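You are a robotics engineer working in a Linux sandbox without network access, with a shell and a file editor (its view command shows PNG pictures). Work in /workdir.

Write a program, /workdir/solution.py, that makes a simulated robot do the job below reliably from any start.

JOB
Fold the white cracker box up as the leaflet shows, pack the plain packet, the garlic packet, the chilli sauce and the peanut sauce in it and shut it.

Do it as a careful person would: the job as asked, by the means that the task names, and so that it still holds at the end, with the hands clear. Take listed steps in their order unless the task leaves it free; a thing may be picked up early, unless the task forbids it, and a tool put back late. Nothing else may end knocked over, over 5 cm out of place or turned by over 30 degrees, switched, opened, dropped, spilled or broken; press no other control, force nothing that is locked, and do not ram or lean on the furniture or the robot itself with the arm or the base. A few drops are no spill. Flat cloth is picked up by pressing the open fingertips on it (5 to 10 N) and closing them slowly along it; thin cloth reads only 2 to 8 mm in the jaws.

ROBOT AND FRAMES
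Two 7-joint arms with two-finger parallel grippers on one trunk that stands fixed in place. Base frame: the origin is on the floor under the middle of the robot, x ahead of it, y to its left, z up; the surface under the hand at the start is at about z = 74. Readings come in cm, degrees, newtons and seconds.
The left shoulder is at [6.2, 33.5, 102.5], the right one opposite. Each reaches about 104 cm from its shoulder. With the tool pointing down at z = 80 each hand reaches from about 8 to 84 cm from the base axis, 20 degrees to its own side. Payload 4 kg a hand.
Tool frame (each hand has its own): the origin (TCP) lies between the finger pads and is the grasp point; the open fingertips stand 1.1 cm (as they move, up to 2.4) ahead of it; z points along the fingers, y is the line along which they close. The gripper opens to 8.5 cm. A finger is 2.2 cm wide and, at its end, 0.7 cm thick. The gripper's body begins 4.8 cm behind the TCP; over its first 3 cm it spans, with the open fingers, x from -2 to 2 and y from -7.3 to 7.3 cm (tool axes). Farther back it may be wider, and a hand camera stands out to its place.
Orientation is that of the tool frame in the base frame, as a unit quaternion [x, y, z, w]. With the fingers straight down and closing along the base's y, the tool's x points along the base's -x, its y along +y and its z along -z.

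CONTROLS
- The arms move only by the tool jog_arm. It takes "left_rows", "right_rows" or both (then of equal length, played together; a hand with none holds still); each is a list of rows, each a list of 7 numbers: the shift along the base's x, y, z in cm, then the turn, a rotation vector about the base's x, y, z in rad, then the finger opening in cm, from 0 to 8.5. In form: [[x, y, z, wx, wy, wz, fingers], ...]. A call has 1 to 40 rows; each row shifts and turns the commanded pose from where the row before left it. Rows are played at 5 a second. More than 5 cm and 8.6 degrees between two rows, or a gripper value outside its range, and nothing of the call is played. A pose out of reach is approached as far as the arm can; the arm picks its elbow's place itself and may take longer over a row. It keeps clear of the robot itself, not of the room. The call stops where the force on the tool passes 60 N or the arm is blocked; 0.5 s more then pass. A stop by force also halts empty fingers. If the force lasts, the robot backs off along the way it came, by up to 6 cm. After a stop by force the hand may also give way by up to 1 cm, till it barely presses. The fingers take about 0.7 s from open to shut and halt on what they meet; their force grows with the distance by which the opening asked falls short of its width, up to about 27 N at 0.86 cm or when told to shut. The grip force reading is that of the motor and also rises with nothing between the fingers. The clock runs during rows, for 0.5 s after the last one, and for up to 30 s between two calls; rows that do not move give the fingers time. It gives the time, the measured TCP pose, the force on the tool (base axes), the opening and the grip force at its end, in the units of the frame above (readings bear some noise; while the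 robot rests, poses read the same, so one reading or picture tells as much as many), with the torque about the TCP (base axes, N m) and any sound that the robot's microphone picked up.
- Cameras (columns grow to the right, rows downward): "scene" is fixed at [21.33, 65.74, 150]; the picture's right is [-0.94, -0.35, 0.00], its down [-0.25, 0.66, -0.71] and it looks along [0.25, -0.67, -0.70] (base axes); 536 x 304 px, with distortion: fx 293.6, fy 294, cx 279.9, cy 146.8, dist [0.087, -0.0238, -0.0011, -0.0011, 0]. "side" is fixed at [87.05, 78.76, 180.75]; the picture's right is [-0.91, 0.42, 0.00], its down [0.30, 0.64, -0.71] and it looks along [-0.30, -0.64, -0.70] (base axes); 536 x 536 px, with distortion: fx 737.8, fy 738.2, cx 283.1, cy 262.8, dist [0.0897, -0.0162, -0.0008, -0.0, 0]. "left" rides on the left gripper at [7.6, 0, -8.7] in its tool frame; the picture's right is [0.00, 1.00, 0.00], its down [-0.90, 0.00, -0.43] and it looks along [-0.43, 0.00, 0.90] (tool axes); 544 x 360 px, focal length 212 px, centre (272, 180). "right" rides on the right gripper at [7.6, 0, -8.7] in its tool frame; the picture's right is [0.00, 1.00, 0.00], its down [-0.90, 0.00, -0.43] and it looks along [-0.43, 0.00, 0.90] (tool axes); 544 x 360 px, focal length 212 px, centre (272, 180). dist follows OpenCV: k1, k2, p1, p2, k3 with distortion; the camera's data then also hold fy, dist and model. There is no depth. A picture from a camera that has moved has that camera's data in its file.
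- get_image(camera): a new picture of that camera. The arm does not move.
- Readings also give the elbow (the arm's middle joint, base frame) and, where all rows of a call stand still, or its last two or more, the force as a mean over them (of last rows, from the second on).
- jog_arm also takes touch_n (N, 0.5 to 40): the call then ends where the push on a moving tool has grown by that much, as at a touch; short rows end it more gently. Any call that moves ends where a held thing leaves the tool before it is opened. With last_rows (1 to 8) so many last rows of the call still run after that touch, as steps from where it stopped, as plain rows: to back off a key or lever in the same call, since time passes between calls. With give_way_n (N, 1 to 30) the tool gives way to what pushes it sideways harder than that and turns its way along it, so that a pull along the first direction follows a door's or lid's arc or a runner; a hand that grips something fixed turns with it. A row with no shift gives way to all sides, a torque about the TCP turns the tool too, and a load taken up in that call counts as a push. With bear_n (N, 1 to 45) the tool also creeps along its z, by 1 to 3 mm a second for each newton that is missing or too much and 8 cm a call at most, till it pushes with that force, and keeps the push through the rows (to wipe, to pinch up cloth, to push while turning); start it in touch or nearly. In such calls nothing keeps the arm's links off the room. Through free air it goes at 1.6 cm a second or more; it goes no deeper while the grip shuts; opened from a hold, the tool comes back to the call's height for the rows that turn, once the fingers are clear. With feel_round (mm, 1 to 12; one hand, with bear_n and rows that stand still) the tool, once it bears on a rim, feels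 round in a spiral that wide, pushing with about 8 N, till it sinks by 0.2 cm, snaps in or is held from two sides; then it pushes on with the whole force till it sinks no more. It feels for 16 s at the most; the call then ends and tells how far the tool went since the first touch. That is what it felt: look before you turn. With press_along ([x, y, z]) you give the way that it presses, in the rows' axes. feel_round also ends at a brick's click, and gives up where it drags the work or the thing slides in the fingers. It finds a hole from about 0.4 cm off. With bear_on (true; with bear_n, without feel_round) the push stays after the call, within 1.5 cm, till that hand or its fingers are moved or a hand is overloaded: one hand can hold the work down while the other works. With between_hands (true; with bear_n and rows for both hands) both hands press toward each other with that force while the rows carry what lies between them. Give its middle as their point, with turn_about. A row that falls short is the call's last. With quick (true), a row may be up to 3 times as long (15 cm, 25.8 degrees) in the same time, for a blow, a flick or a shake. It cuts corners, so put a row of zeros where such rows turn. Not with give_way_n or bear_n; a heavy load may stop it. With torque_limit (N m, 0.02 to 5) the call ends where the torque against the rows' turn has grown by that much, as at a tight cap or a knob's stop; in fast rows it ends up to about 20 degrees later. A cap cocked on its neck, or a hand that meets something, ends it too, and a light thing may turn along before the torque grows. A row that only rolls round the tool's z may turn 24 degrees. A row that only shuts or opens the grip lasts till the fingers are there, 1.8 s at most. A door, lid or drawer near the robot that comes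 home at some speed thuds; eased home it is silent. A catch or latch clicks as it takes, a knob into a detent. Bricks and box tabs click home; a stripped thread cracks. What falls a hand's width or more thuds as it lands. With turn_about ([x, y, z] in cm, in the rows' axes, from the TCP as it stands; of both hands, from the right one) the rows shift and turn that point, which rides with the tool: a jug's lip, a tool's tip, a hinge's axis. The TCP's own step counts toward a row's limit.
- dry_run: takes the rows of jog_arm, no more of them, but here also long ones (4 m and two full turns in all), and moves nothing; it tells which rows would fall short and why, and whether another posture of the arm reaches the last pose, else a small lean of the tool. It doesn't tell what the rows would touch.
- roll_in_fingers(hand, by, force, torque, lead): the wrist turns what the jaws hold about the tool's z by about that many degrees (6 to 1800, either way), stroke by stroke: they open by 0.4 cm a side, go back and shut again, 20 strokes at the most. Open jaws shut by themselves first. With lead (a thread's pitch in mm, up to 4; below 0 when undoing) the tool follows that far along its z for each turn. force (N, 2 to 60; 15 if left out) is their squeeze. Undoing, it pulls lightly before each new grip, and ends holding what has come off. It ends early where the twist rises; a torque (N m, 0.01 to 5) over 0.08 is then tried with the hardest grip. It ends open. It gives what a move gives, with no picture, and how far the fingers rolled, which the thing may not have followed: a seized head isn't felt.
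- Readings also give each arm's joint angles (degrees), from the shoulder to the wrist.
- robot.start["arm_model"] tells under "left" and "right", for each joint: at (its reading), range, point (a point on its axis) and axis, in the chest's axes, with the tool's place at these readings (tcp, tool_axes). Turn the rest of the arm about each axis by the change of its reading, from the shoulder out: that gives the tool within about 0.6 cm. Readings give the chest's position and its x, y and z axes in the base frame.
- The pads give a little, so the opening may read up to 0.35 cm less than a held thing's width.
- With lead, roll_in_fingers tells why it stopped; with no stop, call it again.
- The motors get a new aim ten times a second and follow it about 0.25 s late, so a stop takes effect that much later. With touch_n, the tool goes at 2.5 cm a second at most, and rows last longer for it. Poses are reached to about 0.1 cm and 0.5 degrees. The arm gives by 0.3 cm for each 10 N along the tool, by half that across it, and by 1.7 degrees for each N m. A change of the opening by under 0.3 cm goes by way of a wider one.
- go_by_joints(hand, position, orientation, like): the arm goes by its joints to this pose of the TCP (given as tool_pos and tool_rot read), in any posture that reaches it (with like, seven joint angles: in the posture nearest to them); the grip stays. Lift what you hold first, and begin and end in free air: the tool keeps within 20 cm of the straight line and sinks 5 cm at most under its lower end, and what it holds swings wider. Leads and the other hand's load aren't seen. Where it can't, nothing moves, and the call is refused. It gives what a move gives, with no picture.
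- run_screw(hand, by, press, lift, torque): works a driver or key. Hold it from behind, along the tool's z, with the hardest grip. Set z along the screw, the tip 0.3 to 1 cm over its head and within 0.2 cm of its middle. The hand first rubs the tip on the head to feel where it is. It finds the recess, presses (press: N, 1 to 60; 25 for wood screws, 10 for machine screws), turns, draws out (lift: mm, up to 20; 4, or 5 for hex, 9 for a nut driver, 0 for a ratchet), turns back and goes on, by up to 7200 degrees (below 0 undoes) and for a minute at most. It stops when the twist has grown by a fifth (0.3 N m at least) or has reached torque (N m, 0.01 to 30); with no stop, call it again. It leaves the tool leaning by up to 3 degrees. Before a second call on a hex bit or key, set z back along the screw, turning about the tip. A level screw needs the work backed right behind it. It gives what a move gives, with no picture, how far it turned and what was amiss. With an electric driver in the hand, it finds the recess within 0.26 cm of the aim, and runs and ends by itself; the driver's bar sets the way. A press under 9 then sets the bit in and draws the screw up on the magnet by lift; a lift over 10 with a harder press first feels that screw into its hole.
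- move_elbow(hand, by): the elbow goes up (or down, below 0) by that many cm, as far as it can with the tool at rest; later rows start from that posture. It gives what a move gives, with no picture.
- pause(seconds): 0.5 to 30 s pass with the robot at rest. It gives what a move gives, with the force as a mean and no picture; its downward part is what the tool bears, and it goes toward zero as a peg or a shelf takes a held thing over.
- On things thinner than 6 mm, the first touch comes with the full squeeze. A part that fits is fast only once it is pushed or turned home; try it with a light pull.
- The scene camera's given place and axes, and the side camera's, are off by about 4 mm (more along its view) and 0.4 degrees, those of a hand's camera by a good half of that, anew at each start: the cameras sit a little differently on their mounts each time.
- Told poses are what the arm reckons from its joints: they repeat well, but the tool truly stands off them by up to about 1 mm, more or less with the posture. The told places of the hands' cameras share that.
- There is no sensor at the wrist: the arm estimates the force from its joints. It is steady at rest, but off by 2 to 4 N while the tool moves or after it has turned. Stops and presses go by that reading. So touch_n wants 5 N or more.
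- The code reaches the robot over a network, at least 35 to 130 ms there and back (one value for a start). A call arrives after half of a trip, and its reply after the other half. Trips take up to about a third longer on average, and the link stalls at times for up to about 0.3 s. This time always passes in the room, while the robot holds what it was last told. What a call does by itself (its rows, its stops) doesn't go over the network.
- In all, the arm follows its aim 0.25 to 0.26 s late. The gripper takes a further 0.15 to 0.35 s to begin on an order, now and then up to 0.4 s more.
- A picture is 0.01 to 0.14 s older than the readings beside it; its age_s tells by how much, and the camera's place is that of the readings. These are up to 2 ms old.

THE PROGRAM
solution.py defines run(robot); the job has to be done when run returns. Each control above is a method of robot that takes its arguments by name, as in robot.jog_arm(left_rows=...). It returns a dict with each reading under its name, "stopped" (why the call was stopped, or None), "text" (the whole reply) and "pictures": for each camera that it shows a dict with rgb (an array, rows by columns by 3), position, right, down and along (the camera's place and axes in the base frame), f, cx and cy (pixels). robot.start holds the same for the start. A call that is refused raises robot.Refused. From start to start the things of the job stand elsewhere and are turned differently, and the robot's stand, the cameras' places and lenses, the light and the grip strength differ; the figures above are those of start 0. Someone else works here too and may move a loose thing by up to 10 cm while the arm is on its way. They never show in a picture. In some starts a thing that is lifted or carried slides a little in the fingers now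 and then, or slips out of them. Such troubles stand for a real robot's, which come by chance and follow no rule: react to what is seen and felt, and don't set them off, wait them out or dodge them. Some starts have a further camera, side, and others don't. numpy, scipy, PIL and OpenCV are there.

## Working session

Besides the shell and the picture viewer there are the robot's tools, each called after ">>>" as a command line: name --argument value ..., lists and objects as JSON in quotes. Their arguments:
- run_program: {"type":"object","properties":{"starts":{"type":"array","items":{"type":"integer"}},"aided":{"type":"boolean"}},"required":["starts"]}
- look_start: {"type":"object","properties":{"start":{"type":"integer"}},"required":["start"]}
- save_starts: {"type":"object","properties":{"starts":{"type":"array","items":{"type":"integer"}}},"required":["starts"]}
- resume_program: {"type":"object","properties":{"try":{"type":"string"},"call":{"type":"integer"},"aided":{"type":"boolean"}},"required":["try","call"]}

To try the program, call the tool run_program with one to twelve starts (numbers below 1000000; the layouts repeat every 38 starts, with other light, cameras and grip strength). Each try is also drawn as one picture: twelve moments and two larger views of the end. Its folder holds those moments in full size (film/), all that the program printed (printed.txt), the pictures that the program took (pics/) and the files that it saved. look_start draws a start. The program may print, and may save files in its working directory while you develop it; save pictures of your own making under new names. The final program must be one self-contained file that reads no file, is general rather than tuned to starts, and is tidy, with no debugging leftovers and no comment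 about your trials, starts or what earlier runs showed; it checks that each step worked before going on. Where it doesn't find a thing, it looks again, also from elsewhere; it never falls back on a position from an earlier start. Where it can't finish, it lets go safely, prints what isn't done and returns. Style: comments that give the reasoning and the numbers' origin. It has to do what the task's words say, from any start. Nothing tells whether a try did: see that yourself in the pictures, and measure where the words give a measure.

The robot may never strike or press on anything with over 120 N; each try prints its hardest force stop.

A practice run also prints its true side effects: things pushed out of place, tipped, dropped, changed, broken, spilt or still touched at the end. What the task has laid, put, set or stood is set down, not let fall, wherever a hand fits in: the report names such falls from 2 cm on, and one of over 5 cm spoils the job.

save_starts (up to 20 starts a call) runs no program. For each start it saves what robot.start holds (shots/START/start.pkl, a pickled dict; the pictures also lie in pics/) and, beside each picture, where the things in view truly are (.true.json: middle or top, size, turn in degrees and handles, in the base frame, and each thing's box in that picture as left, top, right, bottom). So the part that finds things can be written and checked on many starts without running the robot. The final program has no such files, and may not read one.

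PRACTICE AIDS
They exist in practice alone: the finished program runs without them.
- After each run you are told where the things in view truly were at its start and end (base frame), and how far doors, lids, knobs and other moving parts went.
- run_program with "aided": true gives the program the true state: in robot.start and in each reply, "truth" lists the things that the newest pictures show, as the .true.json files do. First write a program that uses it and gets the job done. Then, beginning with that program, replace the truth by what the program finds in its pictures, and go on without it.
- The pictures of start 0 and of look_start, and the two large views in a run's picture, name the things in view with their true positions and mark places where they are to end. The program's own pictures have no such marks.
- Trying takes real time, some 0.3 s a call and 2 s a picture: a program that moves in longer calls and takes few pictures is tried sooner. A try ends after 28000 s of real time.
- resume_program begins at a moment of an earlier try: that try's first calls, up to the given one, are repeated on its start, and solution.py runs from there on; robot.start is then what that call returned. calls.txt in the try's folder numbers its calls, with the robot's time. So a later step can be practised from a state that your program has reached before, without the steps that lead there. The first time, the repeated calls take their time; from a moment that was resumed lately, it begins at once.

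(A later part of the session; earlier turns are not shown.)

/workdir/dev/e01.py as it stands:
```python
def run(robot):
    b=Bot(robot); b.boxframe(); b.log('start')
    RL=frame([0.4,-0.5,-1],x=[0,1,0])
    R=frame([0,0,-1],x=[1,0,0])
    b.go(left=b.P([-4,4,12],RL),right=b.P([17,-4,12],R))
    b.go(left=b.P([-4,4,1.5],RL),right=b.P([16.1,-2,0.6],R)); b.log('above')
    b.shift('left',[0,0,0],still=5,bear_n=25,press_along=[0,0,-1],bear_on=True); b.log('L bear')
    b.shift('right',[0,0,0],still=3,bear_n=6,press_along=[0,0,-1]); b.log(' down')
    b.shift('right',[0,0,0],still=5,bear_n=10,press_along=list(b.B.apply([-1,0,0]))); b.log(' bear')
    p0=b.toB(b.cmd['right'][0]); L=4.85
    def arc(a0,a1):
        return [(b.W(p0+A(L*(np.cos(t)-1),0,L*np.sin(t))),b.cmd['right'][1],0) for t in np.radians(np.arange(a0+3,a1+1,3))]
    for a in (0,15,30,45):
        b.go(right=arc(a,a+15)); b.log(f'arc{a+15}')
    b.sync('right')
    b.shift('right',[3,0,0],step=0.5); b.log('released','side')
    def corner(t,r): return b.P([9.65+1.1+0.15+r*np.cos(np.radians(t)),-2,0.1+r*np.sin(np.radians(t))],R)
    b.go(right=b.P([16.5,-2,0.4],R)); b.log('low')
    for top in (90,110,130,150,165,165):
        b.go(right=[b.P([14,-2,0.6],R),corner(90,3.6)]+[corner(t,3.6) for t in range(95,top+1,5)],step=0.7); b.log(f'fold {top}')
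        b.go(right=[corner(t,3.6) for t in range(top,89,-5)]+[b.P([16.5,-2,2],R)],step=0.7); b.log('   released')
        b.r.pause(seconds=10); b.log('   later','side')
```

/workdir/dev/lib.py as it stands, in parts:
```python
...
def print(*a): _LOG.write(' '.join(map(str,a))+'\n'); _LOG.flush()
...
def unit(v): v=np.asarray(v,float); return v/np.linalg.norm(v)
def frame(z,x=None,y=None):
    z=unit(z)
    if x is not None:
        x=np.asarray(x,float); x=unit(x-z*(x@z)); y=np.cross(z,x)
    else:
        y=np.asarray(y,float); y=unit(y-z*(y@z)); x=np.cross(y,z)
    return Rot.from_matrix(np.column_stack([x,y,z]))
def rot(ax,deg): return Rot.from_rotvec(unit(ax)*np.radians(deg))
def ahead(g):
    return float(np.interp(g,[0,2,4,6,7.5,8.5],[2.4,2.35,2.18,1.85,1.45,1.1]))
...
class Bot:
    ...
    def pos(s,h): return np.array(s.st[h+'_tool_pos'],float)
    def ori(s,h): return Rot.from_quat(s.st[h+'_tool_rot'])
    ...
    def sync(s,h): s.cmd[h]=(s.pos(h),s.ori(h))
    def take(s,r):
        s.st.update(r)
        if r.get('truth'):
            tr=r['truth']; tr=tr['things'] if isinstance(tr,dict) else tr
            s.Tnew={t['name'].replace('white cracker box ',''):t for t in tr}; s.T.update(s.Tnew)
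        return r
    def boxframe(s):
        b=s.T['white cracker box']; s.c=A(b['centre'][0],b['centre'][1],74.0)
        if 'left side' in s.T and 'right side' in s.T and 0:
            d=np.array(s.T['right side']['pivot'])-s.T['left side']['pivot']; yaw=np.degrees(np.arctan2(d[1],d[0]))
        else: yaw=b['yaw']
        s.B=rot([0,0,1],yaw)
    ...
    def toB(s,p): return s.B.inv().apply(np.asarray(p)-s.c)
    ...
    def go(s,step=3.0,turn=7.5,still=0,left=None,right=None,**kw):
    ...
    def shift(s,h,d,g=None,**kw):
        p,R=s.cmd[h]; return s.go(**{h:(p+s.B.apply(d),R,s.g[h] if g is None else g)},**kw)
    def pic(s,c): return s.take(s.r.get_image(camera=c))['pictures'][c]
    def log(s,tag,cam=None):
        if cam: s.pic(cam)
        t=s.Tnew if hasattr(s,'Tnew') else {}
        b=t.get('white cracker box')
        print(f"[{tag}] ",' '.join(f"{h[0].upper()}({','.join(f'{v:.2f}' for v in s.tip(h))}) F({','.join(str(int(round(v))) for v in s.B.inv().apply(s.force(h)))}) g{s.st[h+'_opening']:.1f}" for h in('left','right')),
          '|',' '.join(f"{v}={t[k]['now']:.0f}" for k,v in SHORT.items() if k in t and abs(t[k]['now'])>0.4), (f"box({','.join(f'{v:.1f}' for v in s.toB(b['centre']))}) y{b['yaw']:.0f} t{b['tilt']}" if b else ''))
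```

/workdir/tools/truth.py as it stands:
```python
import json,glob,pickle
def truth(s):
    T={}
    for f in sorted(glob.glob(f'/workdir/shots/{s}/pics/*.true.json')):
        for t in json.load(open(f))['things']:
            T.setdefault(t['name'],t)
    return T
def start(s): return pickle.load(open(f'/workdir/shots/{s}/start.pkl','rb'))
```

>>> run_program --starts '[0]' --aided true

```text
start 0: the program ran to its end; ended at 104 s after 48 calls; force stops 0; side effects: none; picture: runs/009_start0/film.png
truly, at the start (base frame, cm): white cracker box middle [42.6, 1.0, 74.1], turned 7.0 degrees; plain packet middle [37.1, -39.3, 75.7], turned -35.0 degrees; white cracker box inside top [42.6, 1.2, 74.3], turned 7.0 degrees; garlic packet middle [51.4, -29.9, 75.7], turned 180.0 degrees; chilli sauce middle [38.8, -28.4, 75.7], turned 44.0 degrees; peanut sauce middle [59.7, -17.4, 75.7], turned 169.0 degrees; white cracker box left side middle [30.6, -0.6, 74.1], turned to -0.0 degrees (shut 90.0, open 0.0); white cracker box back wall middle [41.2, 11.5, 74.1], turned to -0.0 degrees (shut 90.0, open 0.0); white cracker box left back ear middle [29.3, 9.9, 74.1], turned to 0.0 degrees (shut 90.0, open 0.0); white cracker box front wall middle [44.0, -9.5, 74.1], turned to -0.0 degrees (shut 90.0, open 0.0); white cracker box left front ear middle [32.0, -11.2, 74.1], turned to -0.0 degrees (shut 90.0, open 0.0); white cracker box wall top middle [44.3, -12.2, 74.1], turned to -0.0 degrees (shut 90.0, open 0.0); white cracker box right side middle [54.6, 2.5, 74.1], turned to 0.0 degrees (shut 90.0, open 0.0); white cracker box lid middle [39.9, 21.4, 74.1], turned to -0.0 degrees (shut 90.0, open 0.0); white cracker box right back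 ear middle [53.2, 13.0, 74.1], turned to 0.0 degrees (shut 90.0, open 0.0); white cracker box left lid wing middle [28.9, 20.3, 74.1], turned to 0.0 degrees (shut 90.0, open 0.0)
truly, at the end (base frame, cm): white cracker box middle [42.6, 1.0, 74.1], turned 7.0 degrees; plain packet middle [37.1, -39.3, 75.7], turned -35.0 degrees; white cracker box inside top [42.6, 1.2, 74.3], turned 7.0 degrees; garlic packet middle [51.4, -29.9, 75.7], turned 180.0 degrees; chilli sauce middle [38.8, -28.4, 75.7], turned 44.0 degrees; peanut sauce middle [59.7, -17.4, 75.7], turned 169.0 degrees; white cracker box back wall middle [41.2, 11.5, 74.1], turned to -0.0 degrees (shut 90.0, open 0.0); white cracker box left side middle [30.6, -0.6, 74.1], turned to -0.0 degrees (shut 90.0, open 0.0); white cracker box left back ear middle [29.3, 9.9, 74.1], turned to 0.0 degrees (shut 90.0, open 0.0); white cracker box front wall middle [44.0, -9.5, 74.1], turned to -0.0 degrees (shut 90.0, open 0.0); white cracker box lid middle [39.9, 21.4, 74.1], turned to -0.0 degrees (shut 90.0, open 0.0); white cracker box left front ear middle [32.0, -11.2, 74.1], turned to -0.0 degrees (shut 90.0, open 0.0); white cracker box right side middle [54.6, 2.5, 74.1], turned to 0.0 degrees (shut 90.0, open 0.0); white cracker box left lid wing middle [28.9, 20.3, 74.1], turned to 0.0 degrees (shut 90.0, open 0.0); white cracker box right back ear middle [53.2, 13.0, 74.1], turned to 0.0 degrees (shut 90.0, open 0.0); white cracker box wall top middle [44.3, -12.2, 74.1], turned to -0.0 degrees (shut 90.0, open 0.0)
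truly, parts that move: white cracker box left side turns from 90 (shut) to 0 (open) degrees: -0 at the start, -0 to -0 on the way, -0 at the end; white cracker box back wall turns from 90 (shut) to 0 (open) degrees: -0 at the start, -0 to -0 on the way, -0 at the end; white cracker box left back ear turns from 90 (shut) to 0 (open) degrees: 0 at the start, 0 to 0 on the way, 0 at the end; white cracker box front wall turns from 90 (shut) to 0 (open) degrees: -0 at the start, -0 to -0 on the way, -0 at the end; white cracker box left front ear turns from 90 (shut) to 0 (open) degrees: -0 at the start, -0 to -0 on the way, -0 at the end; white cracker box wall top turns from 90 (shut) to 0 (open) degrees: -0 at the start, -0 to -0 on the way, -0 at the end; white cracker box right side turns from 90 (shut) to 0 (open) degrees: 0 at the start, 0 to 0 on the way, 0 at the end; white cracker box lid turns from 90 (shut) to 0 (open) degrees: -0 at the start, -0 to -0 on the way, -0 at the end
```

```bash
/workdir/lg | sed 's/ L(.*g0.0 R/ R/'
```

```text
runs/009_start0
00:32:22
[start]  L(-4.78,3.01,27.46) F(0,0,0) g8.5 R(-17.38,-34.38,32.12) F(0,0,0) g8.5 |  box(0.0,0.0,0.1) y7 t0
  !short left 5.6 35.6 
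  !short right 35.0 122.2 
  !short left 10.8 23.9 
  !short right 39.1 115.4 
[above]  R(-6.06,-24.28,23.82) F(3,0,0) g0.0 |  box(0.0,0.0,0.1) y7 t0
[L bear]  R(-6.06,-24.29,23.82) F(2,1,1) g0.0 |  box(0.0,0.0,0.1) y7 t0
[ down]  R(-6.08,-24.24,23.38) F(2,0,1) g0.0 |  box(0.0,0.0,0.1) y7 t0
[ bear]  R(-6.67,-24.21,23.39) F(3,1,0) g0.0 |  box(0.0,0.0,0.1) y7 t0
[arc15]  R(-6.82,-24.21,24.62) F(2,1,-1) g0.0 |  box(0.0,0.0,0.1) y7 t0
[arc30]  R(-7.34,-24.24,25.80) F(2,0,0) g0.0 |  box(0.0,0.0,0.1) y7 t0
[arc45]  R(-8.09,-24.21,26.82) F(2,0,0) g0.0 |  box(0.0,0.0,0.1) y7 t0
[arc60]  R(-9.11,-24.19,27.53) F(4,0,0) g0.0 |  box(0.0,0.0,0.1) y7 t0
  !short right 2.1 0.2 
[released]  R(-8.22,-24.39,27.49) F(1,0,1) g0.0 |  box(0.0,0.0,0.1) y7 t0
  !short right 42.9 115.4 
[low]  R(-8.17,-24.34,27.42) F(2,1,1) g0.0 |  box(0.0,0.0,0.1) y7 t0
  !short right 37.5 114.8 
[fold 90]  R(-8.11,-24.34,27.02) F(1,0,0) g0.0 |  box(0.0,0.0,0.1) y7 t0
  !short right 41.5 114.4 
[   released]  R(-8.14,-24.40,26.80) F(3,1,1) g0.0 |  box(0.0,0.0,0.1) y7 t0
[   later]  R(-8.14,-24.40,26.80) F(3,1,1) g0.0 |  box(0.0,0.0,0.1) y7 t0
  !short right 36.9 114.4 
[fold 110]  R(-8.13,-24.39,26.72) F(1,0,1) g0.0 |  box(0.0,0.0,0.1) y7 t0
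  !short right 41.4 113.9 
[   released]  R(-8.12,-24.39,26.53) F(3,0,2) g0.0 |  box(0.0,0.0,0.1) y7 t0
[   later]  R(-8.12,-24.39,26.53) F(3,0,2) g0.0 |  box(0.0,0.0,0.1) y7 t0
  !short right 36.5 113.9 
[fold 130]  R(-8.09,-24.49,26.29) F(2,1,0) g0.0 |  box(0.0,0.0,0.1) y7 t0
  !short right 41.2 113.4 
[   released]  R(-8.10,-24.48,26.20) F(2,1,2) g0.0 |  box(0.0,0.0,0.1) y7 t0
[   later]  R(-8.10,-24.48,26.20) F(2,1,2) g0.0 |  box(0.0,0.0,0.1) y7 t0
  !short right 36.6 112.8 
[fold 150]  R(-8.09,-24.46,26.01) F(2,1,2) g0.0 |  box(0.0,0.0,0.1) y7 t0
  !short right 41.0 112.8 
[   released]  R(-8.09,-24.47,25.80) F(2,0,2) g0.0 |  box(0.0,0.0,0.1) y7 t0
[   later]  R(-8.09,-24.47,25.80) F(2,0,2) g0.0 |  box(0.0,0.0,0.1) y7 t0
  !short right 36.8 112.4 
[fold 165]  R(-8.04,-24.56,25.60) F(2,0,1) g0.0 |  box(0.0,0.0,0.1) y7 t0
  !short right 40.8 112.4 
[   released]  R(-8.06,-24.56,25.50) F(2,0,1) g0.0 |  box(0.0,0.0,0.1) y7 t0
[   later]  R(-8.06,-24.56,25.50) F(2,0,1) g0.0 |  box(0.0,0.0,0.1) y7 t0
  !short right 36.6 111.9 
[fold 165]  R(-8.08,-24.56,25.30) F(1,0,2) g0.0 |  box(0.0,0.0,0.1) y7 t0
  !short right 40.6 111.4 
[   released]  R(-8.05,-24.57,25.07) F(2,0,1) g0.0 |  box(0.0,0.0,0.1) y7 t0
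[   later]  R(-8.05,-24.57,25.07) F(2,0,1) g0.0 |  box(0.0,0.0,0.1) y7 t0
```

```bash
cd /workdir; ls . dev runs | tr '\n' ' '; echo; python3 - <<'E'
import sys; sys.path.insert(0,'tools')
from truth import *
for s in range(0,38):
    d=start(s); print(s,d['left_joint angles'],d['right_joint angles'],d['chest position'])
E
```

```text
.: NOTES.md __pycache__ dev lg mk pics runs shots solution.py start0 tools view  dev: e01.py lib.py  runs: 002_start1 004_start0 005_start0 006_start0 007_start0 008_start0 009_start0 
0 [24.7, 20.2, -25.9, 87.8, 9.0, 73.9, 128.3] [-96.7, -28.1, -54.1, 109.3, -22.4, 88.3, -133.1] [0.0, 0.0, 102.5]
1 [-7.4, 27.8, 40.2, 78.3, -17.8, 80.2, -132.8] [50.6, 28.3, 0.2, 82.5, -0.1, 69.2, 129.6] [-0.01, 0.01, 102.48]
2 [38.0, 18.8, -7.0, 89.8, 2.4, 71.6, 134.7] [41.3, 28.6, 81.4, 102.6, -29.3, 74.8, -132.8] [0.01, -0.01, 102.49]
3 [39.9, 18.1, -5.0, 84.9, 1.6, 77.1, 135.0] [22.9, 30.1, 52.2, 88.5, -24.5, 73.4, -147.4] [0.01, -0.0, 102.5]
4 [44.5, 25.6, -6.7, 81.8, 3.0, 72.8, 128.5] [-92.8, -21.7, -57.0, 124.4, -19.4, 69.0, -135.0] [-0.0, 0.0, 102.48]
5 [34.0, 25.6, -24.1, 74.1, 10.3, 82.3, 122.7] [-106.2, -31.2, -66.7, 122.6, -29.8, 73.2, -127.7] [0.01, -0.01, 102.48]
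6 [31.2, 23.2, -22.7, 81.6, 9.0, 77.1, 125.6] [37.2, 31.4, 77.3, 102.3, -32.1, 72.9, -131.5] [0.0, 0.02, 102.47]
7 [42.6, 23.0, -6.9, 82.1, 2.8, 75.1, 130.4] [-107.0, -32.3, -63.3, 123.2, -29.7, 75.0, -123.9] [0.02, 0.0, 102.47]
8 [18.7, 24.3, -21.8, 78.9, 9.0, 78.4, 139.5] [36.8, 23.6, 61.0, 84.1, -20.6, 84.3, -155.9] [-0.0, 0.0, 102.46]
9 [24.7, 20.2, -25.9, 87.9, 9.0, 73.9, 128.3] [22.4, 29.4, 61.4, 79.7, -25.7, 85.6, -142.2] [-0.0, -0.0, 102.48]
10 [42.3, 22.6, -6.9, 81.9, 2.7, 75.6, 130.7] [-83.2, -22.5, -44.2, 110.8, -15.5, 85.9, -137.6] [-0.01, 0.0, 102.49]
11 [23.0, 24.0, -16.6, 75.2, 6.7, 81.7, 140.8] [29.6, 28.7, 53.1, 93.4, -24.1, 70.0, -151.3] [-0.0, 0.01, 102.49]
12 [53.1, 25.8, 4.9, 77.4, -2.2, 76.9, 131.8] [-94.9, -25.7, -55.1, 118.0, -21.3, 78.4, -132.8] [-0.02, 0.0, 102.49]
13 [43.5, 25.1, -7.0, 83.8, 3.1, 71.3, 129.1] [23.9, 25.8, 64.0, 79.4, -23.2, 88.7, -141.9] [-0.01, -0.01, 102.5]
14 [52.2, 23.5, 8.3, 88.1, -3.5, 68.7, 136.7] [26.7, 24.0, 52.9, 94.3, -20.2, 71.8, -149.7] [0.0, -0.01, 102.49]
15 [43.7, 20.6, -3.4, 79.9, 1.2, 79.5, 132.9] [-96.0, -27.4, -56.1, 110.4, -22.6, 86.0, -135.1] [-0.01, 0.01, 102.48]
16 [13.8, 36.0, -28.6, 62.6, 16.4, 85.2, 140.9] [-108.1, -34.8, -68.4, 120.5, -33.0, 76.3, -127.3] [0.0, 0.01, 102.49]
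17 [8.6, 34.4, -31.1, 69.9, 17.2, 80.1, 141.8] [-101.0, -29.5, -65.1, 113.1, -26.9, 81.3, -136.5] [-0.0, -0.01, 102.47]
18 [52.0, 25.4, 3.6, 77.5, -1.7, 77.1, 131.6] [-83.6, -21.2, -48.6, 116.8, -16.0, 78.1, -139.6] [-0.01, -0.01, 102.47]
19 [31.5, 41.0, -7.8, 42.0, 5.1, 97.2, 143.2] [-99.5, -29.8, -56.5, 108.3, -24.6, 89.4, -132.8] [0.01, 0.02, 102.49]
20 [32.0, 40.4, -5.1, 41.5, 3.3, 98.2, 144.6] [-83.6, -21.2, -48.2, 115.9, -16.0, 79.2, -139.5] [-0.0, 0.01, 102.47]
21 [41.8, 21.3, -4.4, 88.5, 1.6, 70.3, 133.5] [-104.9, -32.5, -67.7, 116.1, -30.5, 79.1, -132.8] [0.01, 0.01, 102.49]
22 [16.2, 22.0, -22.1, 79.4, 8.2, 80.2, 141.7] [41.0, 25.7, 67.0, 82.6, -23.7, 86.9, -154.9] [-0.0, -0.01, 102.48]
23 [12.7, 36.8, -27.6, 70.7, 16.6, 76.3, 140.6] [29.5, 29.2, 57.1, 81.1, -24.4, 82.7, -152.6] [0.01, -0.01, 102.49]
24 [20.1, 23.4, -19.8, 75.4, 7.8, 82.5, 140.6] [27.5, 20.0, 55.9, 87.4, -16.6, 81.4, -150.7] [-0.01, -0.02, 102.49]
25 [51.3, 20.1, 8.1, 81.0, -2.9, 79.1, 136.9] [58.8, 27.1, 92.2, 107.8, -28.1, 75.2, -138.5] [-0.01, 0.0, 102.47]
26 [47.0, 35.6, 5.2, 49.9, -3.0, 94.7, 136.8] [-106.9, -36.5, -63.3, 113.6, -32.3, 85.6, -128.2] [-0.01, 0.01, 102.49]
27 [44.1, 21.7, -4.2, 78.6, 1.6, 79.7, 131.7] [37.8, 30.6, 79.2, 96.5, -30.5, 78.9, -133.7] [-0.01, -0.01, 102.49]
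28 [27.1, 40.8, -17.5, 45.5, 11.3, 94.9, 140.5] [-99.7, -29.7, -58.6, 108.3, -25.0, 88.4, -134.5] [-0.01, -0.0, 102.47]
29 [25.9, 40.0, -18.1, 47.6, 11.6, 93.7, 140.8] [45.2, 27.9, 84.4, 100.7, -28.5, 77.9, -135.0] [0.0, 0.01, 102.47]
30 [20.3, 27.5, -22.6, 80.9, 10.6, 73.8, 136.4] [-102.4, -30.3, -67.7, 114.3, -28.2, 79.5, -136.4] [0.0, -0.01, 102.48]
31 [24.0, 37.3, -16.6, 50.0, 10.0, 93.8, 143.4] [-102.1, -31.7, -61.8, 104.8, -27.7, 91.3, -136.3] [0.01, 0.01, 102.49]
32 [53.0, 25.2, 5.6, 78.8, -2.4, 76.2, 132.6] [-102.7, -31.9, -62.0, 111.5, -28.0, 85.4, -132.8] [0.0, -0.01, 102.46]
33 [18.4, 23.2, -21.4, 77.1, 8.3, 81.1, 140.5] [31.3, 29.3, 63.7, 86.0, -26.4, 81.0, -146.3] [-0.02, -0.0, 102.47]
34 [35.3, 29.2, -3.3, 78.9, 1.7, 72.0, 141.3] [-106.4, -35.1, -70.0, 114.3, -33.2, 81.0, -133.7] [0.0, -0.01, 102.46]
35 [44.5, 22.8, -3.9, 82.2, 1.5, 75.2, 131.5] [58.1, 22.5, 90.2, 111.3, -24.1, 70.4, -139.3] [-0.0, -0.01, 102.48]
36 [35.4, 43.2, -2.4, 38.3, 1.6, 98.5, 143.1] [24.8, 38.3, 67.7, 77.4, -35.1, 86.6, -140.1] [-0.01, -0.01, 102.49]
37 [43.6, 22.7, -4.0, 86.2, 1.6, 71.1, 132.2] [32.1, 25.3, 64.9, 88.8, -23.1, 80.6, -145.5] [-0.01, -0.01, 102.48]
```

View /workdir/runs/009_start0/film.png

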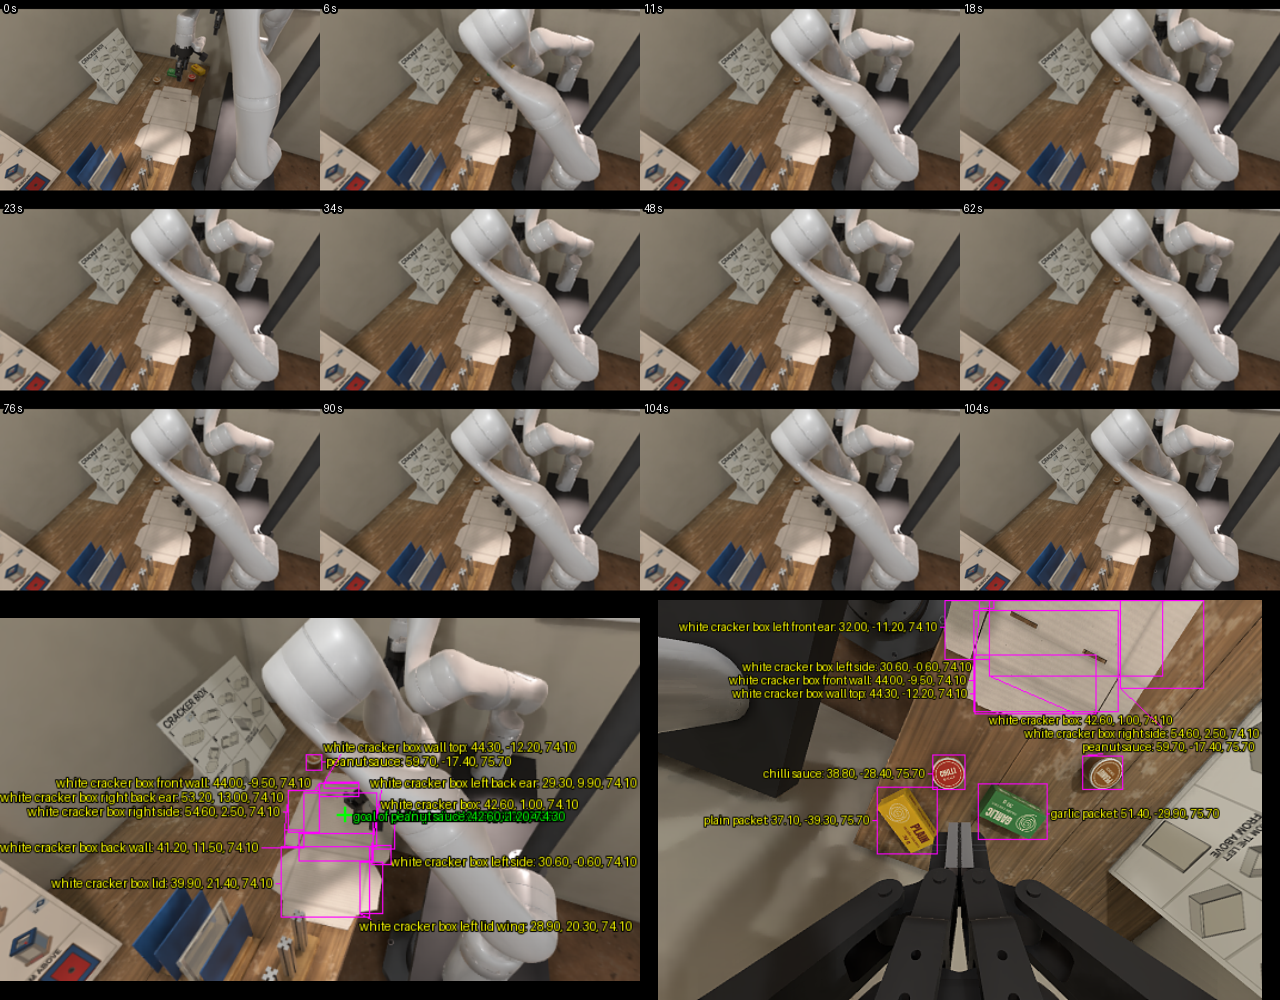

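```bash
cd /workdir
cat > dev/kin.py <<'E'

class Kin:
    def __init__(s,model,chest):
        s.at=np.radians(model['at']); s.lim=np.radians(model['range'])
        s.pt=np.array(model['point'])+chest; s.ax=np.array([unit(a) for a in model['axis']])
        s.tcp=np.array(model['tcp'])+chest; s.R0=Rot.from_matrix(np.array(model['tool_axes']).T).as_matrix()
    def fk(s,q):
        R=np.eye(3); t=np.zeros(3); P=[];Ax=[]
        M=Rot.from_rotvec(s.ax*(q-s.at)[:,None]).as_matrix()
        for i in range(7):
            P.append(R@s.pt[i]+t); Ax.append(R@s.ax[i])
            t=t+R@(s.pt[i]-M[i]@s.pt[i]); R=R@M[i]
        return R@s.tcp+t,R@s.R0,np.array(P),np.array(Ax)
    def ik(s,p,R,seed=None,j3=0.0):
        Rm=R.as_matrix()
        if seed is None:
            w=p-31*Rm[:,2]-s.pt[0]
            q=np.radians([np.degrees(np.arctan2(w[1],w[0]))*s.ax[0][2],30,0,80,0,70,0.])
            _,R1,_,Ax=s.fk(q)
            q[6]=np.arctan2(np.cross(R1[:,0],Rm[:,0])@Ax[6],R1[:,0]@Rm[:,0])
        else: q=np.array(seed,float)
        for it in range(60):
            x,R1,P,Ax=s.fk(q)
            e=np.r_[(p-x)/30,Rot.from_matrix(Rm@R1.T).as_rotvec()]
            J=np.vstack([np.cross(Ax,x-P).T/30,Ax.T])
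            Ji=J.T@np.linalg.inv(J@J.T+1e-4*np.eye(6))
            b=np.zeros(7); b[2]=j3-q[2]
            dq=Ji@e+(np.eye(7)-Ji@J)@b
            q+=dq*min(1,0.4/max(1e-9,np.abs(dq).max()))
            if np.abs(dq).max()<1e-3: break
        q=(q+np.pi)%(2*np.pi)-np.pi
        return q,np.linalg.norm(e)
def kins(start): return {h:Kin(start['arm_model'][h],np.array(start['chest position'])) for h in('left','right')}
def _joints(s,h): return np.radians(s.st[h+'_joint angles'])
def _swing(s,h,pose):
    """waypoints to pose, turning the wrist the way its joints allow"""
    K=s.K[h]; q0=_joints(s,h); q1,e=K.ik(pose[0],pose[1]); p0,R0=s.cmd[h]
    if e>0.02 or (np.abs(q1)>np.abs(K.lim).max(1)-0.03).any(): print('  !ik',h,round(e,3),np.degrees(q1).round())
    n=int(np.abs(q1-q0).max()/0.35)+1; out=[]
    for i in range(1,n):
        out.append((p0+(pose[0]-p0)*i/n,Rot.from_matrix(K.fk(q0+(q1-q0)*i/n)[1]),s.g[h]+(pose[2]-s.g[h])*i/n))
    return out+[pose]
def _byj(s,h,pose):
    q,e=s.K[h].ik(pose[0],pose[1])
    r=s.take(s.r.go_by_joints(hand=h,position=list(map(float,pose[0])),orientation=list(map(float,pose[1].as_quat())),like=list(map(float,np.degrees(q)))))
    s.sync(h); print('byj',h,np.degrees(q).round(),s.st[h+'_joint angles'],r['stopped'])
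Bot.swing=_swing; Bot.byj=_byj
def mkbot(robot,K=None):
    b=Bot(robot); b.K=kins(robot.start) if 'arm_model' in robot.start else None
    return b
E
sed -i 's/cat dev\/lib.py/cat dev\/lib.py dev\/kin.py/' mk
python3 - <<'E'
s=open('/workdir/dev/e01.py').read()
s=s.replace("b=Bot(robot);","b=mkbot(robot);")
s=s.replace("    b.go(left=b.P([-4,4,12],RL),right=b.P([17,-4,12],R))\n","""    b.byj('right',b.P([5,-28,28],R))
    b.go(left=b.swing('left',b.P([-4,4,15],RL)),right=b.swing('right',b.P([17,-6,15],R)))
    print(b.st['text'])
""")
s=s.replace("b.r.pause(seconds=10)","b.take(b.r.pause(seconds=10))")
open('/workdir/dev/e01.py','w').write(s)
E
./mk e01.py; python3 - <<'E'
import sys,os; sys.path[:0]=['/workdir/tools','/workdir']; os.chdir('/tmp')
from truth import *
import solution as S, numpy as np
K=S.kins(start(0))
for s in (0,1,2,3,4):
  d=start(s)
  for h in K:
    p=np.array(d[h+'_tool_pos']); x=K[h].fk(np.radians(d[h+'_joint angles']))[0]
    q,e=K[h].ik(p,S.Rot.from_quat(d[h+'_tool_rot'])); print(s,h,x-p,np.degrees(q).round(),e)
E
```

```text
0 left [ 0.02 -0.06  0.05] [ 43.  18.  -0.  89.  -0.  73. 137.] 5.250666457494217e-07
0 right [-0.06  0.01 -0.01] [  -6.  -10.   -0.  111.   -0.   79. -174.] 3.6089039034255996e-07
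1 left [-0.01  0.04  0.03] [ -32.   25.    0.   77.    0.   78. -148.] 5.581504360218779e-05
1 right [-0.01 -0.05  0.02] [ 50.  28.  -0.  82.   0.  69. 129.] 0.000607675201359246
2 left [-0.08 -0.01  0.01] [ 43.  19.  -0.  90.   0.  72. 137.] 4.609942538854059e-07
2 right [ 0.02 -0.04  0.01] [ -14.   13.   -0.  101.    0.   66. -166.] 2.011648668601093e-06
3 left [ 0.03 -0.03  0.  ] [ 43.  18.  -0.  85.   0.  77. 137.] 0.0005513040628439392
3 right [-0.01 -0.05  0.03] [ -10.   24.   -0.   87.   -0.   68. -170.] 2.889309476178291e-05
4 left [-0.    0.01  0.04] [ 49.  25.  -0.  82.   0.  73. 131.] 1.3424836540496912e-05
4 right [-0.01 -0.01  0.06] [ -11.   -9.   -0.  126.   -0.   63. -168.] 3.2842133500803643e-07
```

>>> run_program --starts '[0]' --aided true

```text
start 0: the program ran to its end; ended at 154 s after 38 calls; force stops 0; side effects: order box is still touched; picture: runs/010_start0/film.png
truly, at the start (base frame, cm): white cracker box middle [42.6, 1.0, 74.1], turned 7.0 degrees; plain packet middle [37.1, -39.3, 75.7], turned -35.0 degrees; white cracker box inside top [42.6, 1.2, 74.3], turned 7.0 degrees; garlic packet middle [51.4, -29.9, 75.7], turned 180.0 degrees; chilli sauce middle [38.8, -28.4, 75.7], turned 44.0 degrees; peanut sauce middle [59.7, -17.4, 75.7], turned 169.0 degrees; white cracker box left side middle [30.6, -0.6, 74.1], turned to -0.0 degrees (shut 90.0, open 0.0); white cracker box back wall middle [41.2, 11.5, 74.1], turned to -0.0 degrees (shut 90.0, open 0.0); white cracker box left back ear middle [29.3, 9.9, 74.1], turned to 0.0 degrees (shut 90.0, open 0.0); white cracker box front wall middle [44.0, -9.5, 74.1], turned to -0.0 degrees (shut 90.0, open 0.0); white cracker box left front ear middle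 [32.0, -11.2, 74.1], turned to -0.0 degrees (shut 90.0, open 0.0); white cracker box wall top middle [44.3, -12.2, 74.1], turned to -0.0 degrees (shut 90.0, open 0.0); white cracker box right side middle [54.6, 2.5, 74.1], turned to 0.0 degrees (shut 90.0, open 0.0); white cracker box lid middle [39.9, 21.4, 74.1], turned to -0.0 degrees (shut 90.0, open 0.0); white cracker box right back ear middle [53.2, 13.0, 74.1], turned to 0.0 degrees (shut 90.0, open 0.0); white cracker box left lid wing middle [28.9, 20.3, 74.1], turned to 0.0 degrees (shut 90.0, open 0.0)
truly, at the end (base frame, cm): white cracker box middle [42.6, 0.8, 74.1], turned 7.0 degrees; plain packet middle [37.1, -39.3, 75.7], turned -35.0 degrees; white cracker box inside top [42.6, 1.0, 74.3], turned 7.0 degrees; garlic packet middle [51.4, -29.9, 75.7], turned 180.0 degrees; chilli sauce middle [38.8, -28.4, 75.7], turned 44.0 degrees; peanut sauce middle [59.7, -17.4, 75.7], turned 169.0 degrees; white cracker box right side middle [54.6, 2.2, 74.2], turned to 0.1 degrees (shut 90.0, open 0.0); white cracker box back wall middle [41.4, 11.3, 74.1], turned to 0.2 degrees (shut 90.0, open 0.0); white cracker box left side middle [30.7, -0.7, 74.2], turned to 0.3 degrees (shut 90.0, open 0.0); white cracker box left back ear middle [29.4, 9.8, 74.2], turned to 0.2 degrees (shut 90.0, open 0.0); white cracker box right front ear middle [55.9, -8.4, 74.2], turned to -0.0 degrees (shut 90.0, open 0.0); white cracker box right back ear middle [53.3, 12.7, 74.2], turned to 0.1 degrees (shut 90.0, open 0.0); white cracker box lid middle [40.2, 21.3, 74.2], turned to -0.1 degrees (shut 90.0, open 0.0); white cracker box front wall middle [43.9, -9.7, 74.2], turned to -0.0 degrees (shut 90.0, open 0.0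); white cracker box left lid wing middle [29.2, 20.2, 74.2], turned to -0.0 degrees (shut 90.0, open 0.0); white cracker box left front ear middle [32.0, -11.3, 74.2], turned to -0.0 degrees (shut 90.0, open 0.0)
truly, parts that move: white cracker box left side turns from 90 (shut) to 0 (open) degrees: -0 at the start, -0 to 0.3 on the way, 0.3 at the end; white cracker box back wall turns from 90 (shut) to 0 (open) degrees: -0 at the start, -0 to 0.2 on the way, 0.2 at the end; white cracker box left back ear turns from 90 (shut) to 0 (open) degrees: 0 at the start, 0 to 0.2 on the way, 0.2 at the end; white cracker box front wall turns from 90 (shut) to 0 (open) degrees: -0 at the start, -0 to -0 on the way, -0 at the end; white cracker box left front ear turns from 90 (shut) to 0 (open) degrees: -0 at the start, -0 to -0 on the way, -0 at the end; white cracker box wall top turns from 90 (shut) to 0 (open) degrees: -0 at the start, -0 to -0 on the way, -0 at the end; white cracker box right side turns from 90 (shut) to 0 (open) degrees: 0 at the start, 0 to 11.9 on the way, 0.1 at the end; white cracker box lid turns from 90 (shut) to 0 (open) degrees: -0 at the start, -0.1 to -0 on the way, -0.1 at the end
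```

```bash
/workdir/lg | sed 's/ L(.*g0.0 R/ R/'
```

```text
runs/010_start0
00:47:13
[start]  L(-4.78,3.01,27.46) F(0,0,0) g8.5 R(-17.38,-34.38,32.12) F(0,0,0) g8.5 |  box(0.0,0.0,0.1) y7 t0
byj right [ 8. 21. -0. 82.  0. 78. -1.] [7.4, 20.6, -1.5, 81.3, 0.4, 78.2, -1.6] None
time: 17.9
left_tool_pos: [37.1, 5.55, 91.18]
left_tool_rot: [0.666, 0.692, -0.001, 0.279]
left_wrist_force: [-2.5, 0.4, -3.5]
left_torque: [0.01, -0.11, -0.3]
left_opening: 0.0
left_grip_force: 21.2
left_joint angles: [30.5, 11.4, -10.3, 136.3, -50.3, 0.2, -82.0]
left_elbow: [13.3, 29.29, 143.69]
right_tool_pos: [60.19, -2.93, 91.4]
right_tool_rot: [0.998, 0.06, 0.0, -0.001]
right_wrist_force: [2.1, 1.4, 0.2]
right_torque: [-0.31, 0.44, -0.42]
right_opening: 0.0
right_grip_force: 19.5
right_joint angles: [28.0, 48.7, -2.2, 56.0, 1.6, 75.3, -22.9]
right_elbow: [34.09, -18.68, 130.3]
left joints allow a turn about the tool's z of: [360.0, -210.0]
right joints allow a turn about the tool's z of: [170.0, -220.0]
chest position: [0.0, 0.0, 102.5]
chest axes: [[1.0, 0.0, 0.0], [0.0, 1.0, 0.0], [0.0, 0.0, 1.0]]
[above]  R(16.07,-1.98,0.67) F(2,1,1) g0.0 |  box(0.0,0.0,0.1) y7 t0
[L bear]  R(15.98,-1.99,0.61) F(1,1,0) g0.0 |  box(0.0,0.0,0.1) y7 t0
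[ down]  R(16.02,-1.96,0.03) F(1,0,5) g0.0 |  box(0.0,0.0,0.1) y7 t0
[ bear]  R(15.54,-2.01,0.03) F(9,1,1) g0.0 |  box(0.0,0.0,0.1) y7 t0
[arc15]  R(15.36,-2.22,1.02) F(11,0,-3) g0.0 | RS=12 box(-0.1,-0.1,0.1) y7 t0
[arc30]  R(14.42,-1.99,2.20) F(2,1,-1) g0.0 |  box(-0.1,-0.1,0.1) y7 t0
[arc45]  R(13.67,-1.95,3.25) F(3,2,1) g0.0 |  box(-0.1,-0.1,0.1) y7 t0
[arc60]  R(12.67,-1.97,4.00) F(3,1,0) g0.0 |  box(-0.1,-0.1,0.1) y7 t0
[released]  R(15.67,-2.07,3.97) F(0,0,1) g0.0 |  box(-0.1,-0.1,0.1) y7 t0
[low]  R(16.57,-2.04,0.38) F(1,1,1) g0.0 |  box(-0.1,-0.1,0.1) y7 t0
[fold 90]  R(10.89,-2.06,3.68) F(2,1,0) g0.0 |  box(-0.1,-0.1,0.1) y7 t0
[   released]  R(16.57,-2.00,1.91) F(0,1,1) g0.0 |  box(-0.1,-0.2,0.1) y7 t0
[   later]  R(16.55,-1.98,1.93) F(1,0,0) g0.0 |  box(-0.1,-0.2,0.1) y7 t0
[fold 110]  R(9.66,-1.96,3.43) F(2,1,0) g0.0 |  box(-0.0,-0.2,0.1) y7 t0
[   released]  R(16.58,-1.91,1.83) F(1,1,1) g0.0 |  box(-0.0,-0.2,0.1) y7 t0
[   later]  R(16.57,-1.90,1.90) F(2,0,0) g0.0 |  box(-0.0,-0.2,0.1) y7 t0
[fold 130]  R(8.56,-1.90,2.72) F(4,1,2) g0.0 |  box(-0.0,-0.2,0.1) y7 t0
[   released]  R(16.58,-1.90,1.87) F(1,1,0) g0.0 |  box(-0.0,-0.2,0.1) y7 t0
[   later]  R(16.56,-1.87,1.91) F(1,1,0) g0.0 |  box(-0.0,-0.2,0.1) y7 t0
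[fold 150]  R(7.78,-1.80,1.77) F(1,3,2) g0.0 |  box(-0.0,-0.2,0.1) y7 t0
[   released]  R(16.61,-1.82,1.84) F(1,1,0) g0.0 |  box(-0.0,-0.2,0.1) y7 t0
[   later]  R(16.58,-1.77,1.87) F(1,1,0) g0.0 |  box(-0.0,-0.2,0.1) y7 t0
[fold 165]  R(7.49,-1.73,0.87) F(2,1,1) g0.0 |  box(-0.0,-0.2,0.1) y7 t0
[   released]  R(16.57,-1.75,1.82) F(0,1,1) g0.0 |  box(-0.0,-0.2,0.1) y7 t0
[   later]  R(16.55,-1.71,1.86) F(1,1,1) g0.0 |  box(-0.0,-0.2,0.1) y7 t0
[fold 165]  R(7.47,-1.73,0.83) F(2,1,1) g0.0 |  box(-0.0,-0.2,0.1) y7 t0
[   released]  R(16.57,-1.64,1.82) F(1,0,1) g0.0 |  box(-0.0,-0.2,0.1) y7 t0
[   later]  R(16.59,-1.62,1.81) F(2,1,-1) g0.0 |  box(-0.0,-0.2,0.1) y7 t0
```

```bash
cd /workdir; cat > dev/e01.py <<'E'
def run(robot):
    b=mkbot(robot); b.boxframe()
    RL=frame([0.3,-0.6,-1],x=[1,0,0])
    R=frame([0,0,-1],x=[0,1,0]); G=7.0; Y=-4
    def pad(x,z,phi): return b.P([x,Y,z],rot([0,1,0],phi)*R,G,off=(0,G/2,0))
    b.byj('right',b.P([5,-28,28],R))
    b.go(left=b.swing('left',b.P([-1,6,15],RL)),right=b.swing('right',pad(16,15,3)))
    for i in range(3):
        b.shift('right',[0,-10,0]); b.shift('right',[5,5,0]); b.shift('right',[-5,5,0]); print(b.pos('right')-b.cmd['right'][0])
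    b.shift('right',[0,0,0]); print(b.pos('right')-b.cmd['right'][0])
    b.shift('right',[0,0,0]); print(b.pos('right')-b.cmd['right'][0])
    b.go(left=b.P([-1,6,1.5],RL),right=pad(15.2,0.8,3)); b.log('above')
    b.shift('left',[0,0,0],still=5,bear_n=30,press_along=[0,0,-1],bear_on=True); b.log('L bear')
    b.shift('right',[0,0,0],still=5,bear_n=6,press_along=[0,0,-1]); b.log(' down')
    inward=list(b.B.apply([-1,0,0]))
    b.shift('right',[0,0,0],still=6,bear_n=14,press_along=inward); b.log(' bear','right')
    def padpt(): return b.toB(b.pos('right')+b.ori('right').apply([0,G/2,ahead(G)]))
    p0=padpt(); print(p0); L=4.85
    def arc(a0,a1): return [pad(p0[0]+L*(np.cos(np.radians(t))-1),p0[2]+L*np.sin(np.radians(t)),min(25,3+t*3)) for t in np.arange(a0+1,a1+0.1,1)]
    for a in range(0,42,6):
        b.go(right=arc(a,a+6)); b.log(f'arc{a+6} {padpt()}')
    b.pic('side')
    b.sync('right')
    def corner(t,r): return pad(9.65+0.15+r*np.cos(np.radians(t)),0.1+r*np.sin(np.radians(t)),0)
    for top in (60,90,110,130,150):
        b.go(right=[pad(12.5,1.5,15)]+[corner(t,3.3) for t in range(60,top+1,5)],step=0.7); b.log(f'fold {top}')
        b.go(right=[corner(t,3.3) for t in range(top,59,-5)]+[pad(13.5,0.5,15)],step=0.7); b.log('   released')
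        b.take(b.r.pause(seconds=10)); b.log('   later','side')
E
sed -i 's/\[corner(t,3.3) for t in range(60,top+1,5)\]/[corner(t,3.3) for t in range(60,min(top,130)+1,5)]/' dev/e01.py
python3 - <<'E'
s=open('/workdir/dev/e01.py').read()
s=s.replace("0.1+r*np.sin(np.radians(t)),0)","0.1+r*np.sin(np.radians(t)),3)").replace("(60,90,110,130,150)","(60,90,110,130)")
open('/workdir/dev/e01.py','w').write(s)
E
./mk e01.py
```

```text
(no output)
```

>>> run_program --starts '[0]' --aided true

```text
start 0: the program ran to its end; ended at 123 s after 42 calls; force stops 0; side effects: order box is still touched; order box right side is still touched; picture: runs/011_start0/film.png
truly, at the start (base frame, cm): white cracker box middle [42.6, 1.0, 74.1], turned 7.0 degrees; plain packet middle [37.1, -39.3, 75.7], turned -35.0 degrees; white cracker box inside top [42.6, 1.2, 74.3], turned 7.0 degrees; garlic packet middle [51.4, -29.9, 75.7], turned 180.0 degrees; chilli sauce middle [38.8, -28.4, 75.7], turned 44.0 degrees; peanut sauce middle [59.7, -17.4, 75.7], turned 169.0 degrees; white cracker box left side middle [30.6, -0.6, 74.1], turned to -0.0 degrees (shut 90.0, open 0.0); white cracker box back wall middle [41.2, 11.5, 74.1], turned to -0.0 degrees (shut 90.0, open 0.0); white cracker box left back ear middle [29.3, 9.9, 74.1], turned to 0.0 degrees (shut 90.0, open 0.0); white cracker box front wall middle [44.0, -9.5, 74.1], turned to -0.0 degrees (shut 90.0, open 0.0); white cracker box left front ear middle [32.0, -11.2, 74.1], turned to -0.0 degrees (shut 90.0, open 0.0); white cracker box wall top middle [44.3, -12.2, 74.1], turned to -0.0 degrees (shut 90.0, open 0.0); white cracker box right side middle [54.6, 2.5, 74.1], turned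 to 0.0 degrees (shut 90.0, open 0.0); white cracker box lid middle [39.9, 21.4, 74.1], turned to -0.0 degrees (shut 90.0, open 0.0); white cracker box right back ear middle [53.2, 13.0, 74.1], turned to 0.0 degrees (shut 90.0, open 0.0); white cracker box left lid wing middle [28.9, 20.3, 74.1], turned to 0.0 degrees (shut 90.0, open 0.0)
truly, at the end (base frame, cm): white cracker box middle [42.6, 0.7, 74.1], turned 7.0 degrees; plain packet middle [37.1, -39.3, 75.7], turned -35.0 degrees; white cracker box inside top [42.6, 0.9, 74.3], turned 7.0 degrees; garlic packet middle [51.4, -29.9, 75.7], turned 180.0 degrees; chilli sauce middle [38.8, -28.4, 75.7], turned 44.0 degrees; peanut sauce middle [59.7, -17.4, 75.7], turned 169.0 degrees; white cracker box back wall middle [41.4, 11.2, 74.2], turned to 0.3 degrees (shut 90.0, open 0.0); white cracker box right side middle [54.6, 2.1, 74.1], turned to 0.1 degrees (shut 90.0, open 0.0); white cracker box right front ear middle [55.8, -8.5, 74.2], turned to -0.0 degrees (shut 90.0, open 0.0); white cracker box left back ear middle [29.4, 9.8, 74.2], turned to 0.2 degrees (shut 90.0, open 0.0); white cracker box front wall middle [43.8, -9.8, 74.2], turned to -0.0 degrees (shut 90.0, open 0.0); white cracker box left side middle [30.6, -0.7, 74.2], turned to 0.3 degrees (shut 90.0, open 0.0); white cracker box lid middle [40.2, 21.2, 74.2], turned to -0.3 degrees (shut 90.0, open 0.0); white cracker box right back ear middle [53.3, 12.6, 74.2], turned to 0.2 degrees (shut 90.0, open 0.0); white cracker box wall top middle [44.1, -12.5, 74.2], turned to -0.0 degrees (shut 90.0, open 0.0); white cracker box inner wall middle [44.5, -15.2, 74.2], turned to -0.0 degrees (shut 90.0, open 0.0)
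truly, parts that move: white cracker box left side turns from 90 (shut) to 0 (open) degrees: -0 at the start, -0 to 0.3 on the way, 0.3 at the end; white cracker box back wall turns from 90 (shut) to 0 (open) degrees: -0 at the start, -0 to 0.3 on the way, 0.3 at the end; white cracker box left back ear turns from 90 (shut) to 0 (open) degrees: 0 at the start, 0 to 0.2 on the way, 0.2 at the end; white cracker box front wall turns from 90 (shut) to 0 (open) degrees: -0 at the start, -0 to -0 on the way, -0 at the end; white cracker box left front ear turns from 90 (shut) to 0 (open) degrees: -0 at the start, -0 to -0 on the way, -0 at the end; white cracker box wall top turns from 90 (shut) to 0 (open) degrees: -0 at the start, -0 to -0 on the way, -0 at the end; white cracker box right side turns from 90 (shut) to 0 (open) degrees: 0 at the start, 0 to 19.5 on the way, 0.1 at the end; white cracker box lid turns from 90 (shut) to 0 (open) degrees: -0 at the start, -0.3 to -0 on the way, -0.3 at the end
```

```bash
/workdir/lg | sed 's/ L(.*g0.0 R/ R/'
```

```text
runs/011_start0
00:53:20
byj right [ 8. 21. -0. 82.  0. 78. 89.] [7.1, 20.4, -1.8, 81.7, 0.6, 77.7, 88.0] None
[-0.07  0.08 -0.03]
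[-0.04  0.08  0.16]
[-0.13  0.03  0.07]
[-0.14  0.06  0.07]
[-0.15  0.06  0.05]
[above]  R(11.60,-3.91,0.98) F(1,1,1) g7.0 |  box(0.0,0.0,0.1) y7 t0
[L bear]  R(11.58,-3.89,1.04) F(1,1,0) g7.0 |  box(0.0,0.0,0.1) y7 t0
[ down]  R(11.63,-3.87,0.27) F(1,1,4) g7.0 |  box(0.0,0.0,0.1) y7 t0
[ bear]  R(10.76,-4.16,0.31) F(11,1,1) g7.2 | RS=1 box(-0.1,-0.1,0.1) y7 t0
[14.26 -4.17  0.12]
[arc6 [14.11 -4.2   0.61]]  R(10.86,-4.18,1.90) F(11,-1,-1) g7.2 | RS=6 box(-0.1,-0.1,0.1) y7 t0
[arc12 [14.02 -4.21  0.89]]  R(10.87,-4.18,2.40) F(12,-3,-2) g7.2 | RS=9 box(-0.1,-0.2,0.1) y7 t0
[arc18 [13.93 -4.18  1.46]]  R(10.77,-4.16,2.97) F(12,-4,-3) g7.2 | RS=16 box(-0.1,-0.2,0.1) y7 t0
[arc24 [13.74 -4.12  1.88]]  R(10.59,-4.10,3.39) F(13,-3,-1) g7.2 | RS=20 box(-0.1,-0.2,0.1) y7 t0
[arc30 [12.83 -3.63  2.33]]  R(9.68,-3.65,3.86) F(3,1,0) g7.0 | RS=4 box(-0.1,-0.2,0.1) y7 t0
[arc36 [12.53 -3.64  2.81]]  R(9.38,-3.65,4.34) F(3,1,0) g7.0 | RS=4 box(-0.1,-0.2,0.1) y7 t0
[arc42 [12.19 -3.74  3.24]]  R(9.04,-3.75,4.77) F(3,1,-1) g7.0 | RS=4 box(-0.1,-0.2,0.1) y7 t0
[fold 60]  R(8.01,-4.00,3.06) F(3,1,2) g7.0 | RS=4 box(-0.1,-0.2,0.1) y7 t0
[   released]  R(10.18,-4.01,1.40) F(1,1,4) g7.0 |  box(-0.1,-0.2,0.1) y7 t0
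[   later]  R(10.17,-4.02,1.37) F(2,0,3) g7.0 |  box(-0.1,-0.2,0.1) y7 t0
[fold 90]  R(6.44,-3.94,3.46) F(1,1,0) g7.0 | RS=4 box(-0.1,-0.2,0.1) y7 t0
[   released]  R(10.23,-3.96,1.36) F(0,0,3) g7.0 |  box(-0.1,-0.2,0.1) y7 t0
[   later]  R(10.22,-3.96,1.35) F(1,0,3) g7.0 |  box(-0.0,-0.2,0.1) y7 t0
[fold 110]  R(5.26,-3.97,3.18) F(2,3,2) g7.0 | RS=4 box(-0.0,-0.2,0.1) y7 t0
[   released]  R(10.21,-4.00,1.35) F(0,0,3) g7.0 |  box(-0.0,-0.2,0.1) y7 t0
[   later]  R(10.26,-4.00,1.30) F(1,0,4) g7.0 |  box(-0.0,-0.2,0.1) y7 t0
[fold 130]  R(4.28,-3.97,2.65) F(3,0,1) g7.0 | RS=4 box(-0.0,-0.2,0.1) y7 t0
[   released]  R(10.14,-3.95,1.31) F(1,1,3) g7.0 |  box(-0.0,-0.3,0.1) y7 t0
[   later]  R(10.23,-3.99,1.29) F(1,2,4) g7.0 |  box(-0.0,-0.3,0.1) y7 t0
```

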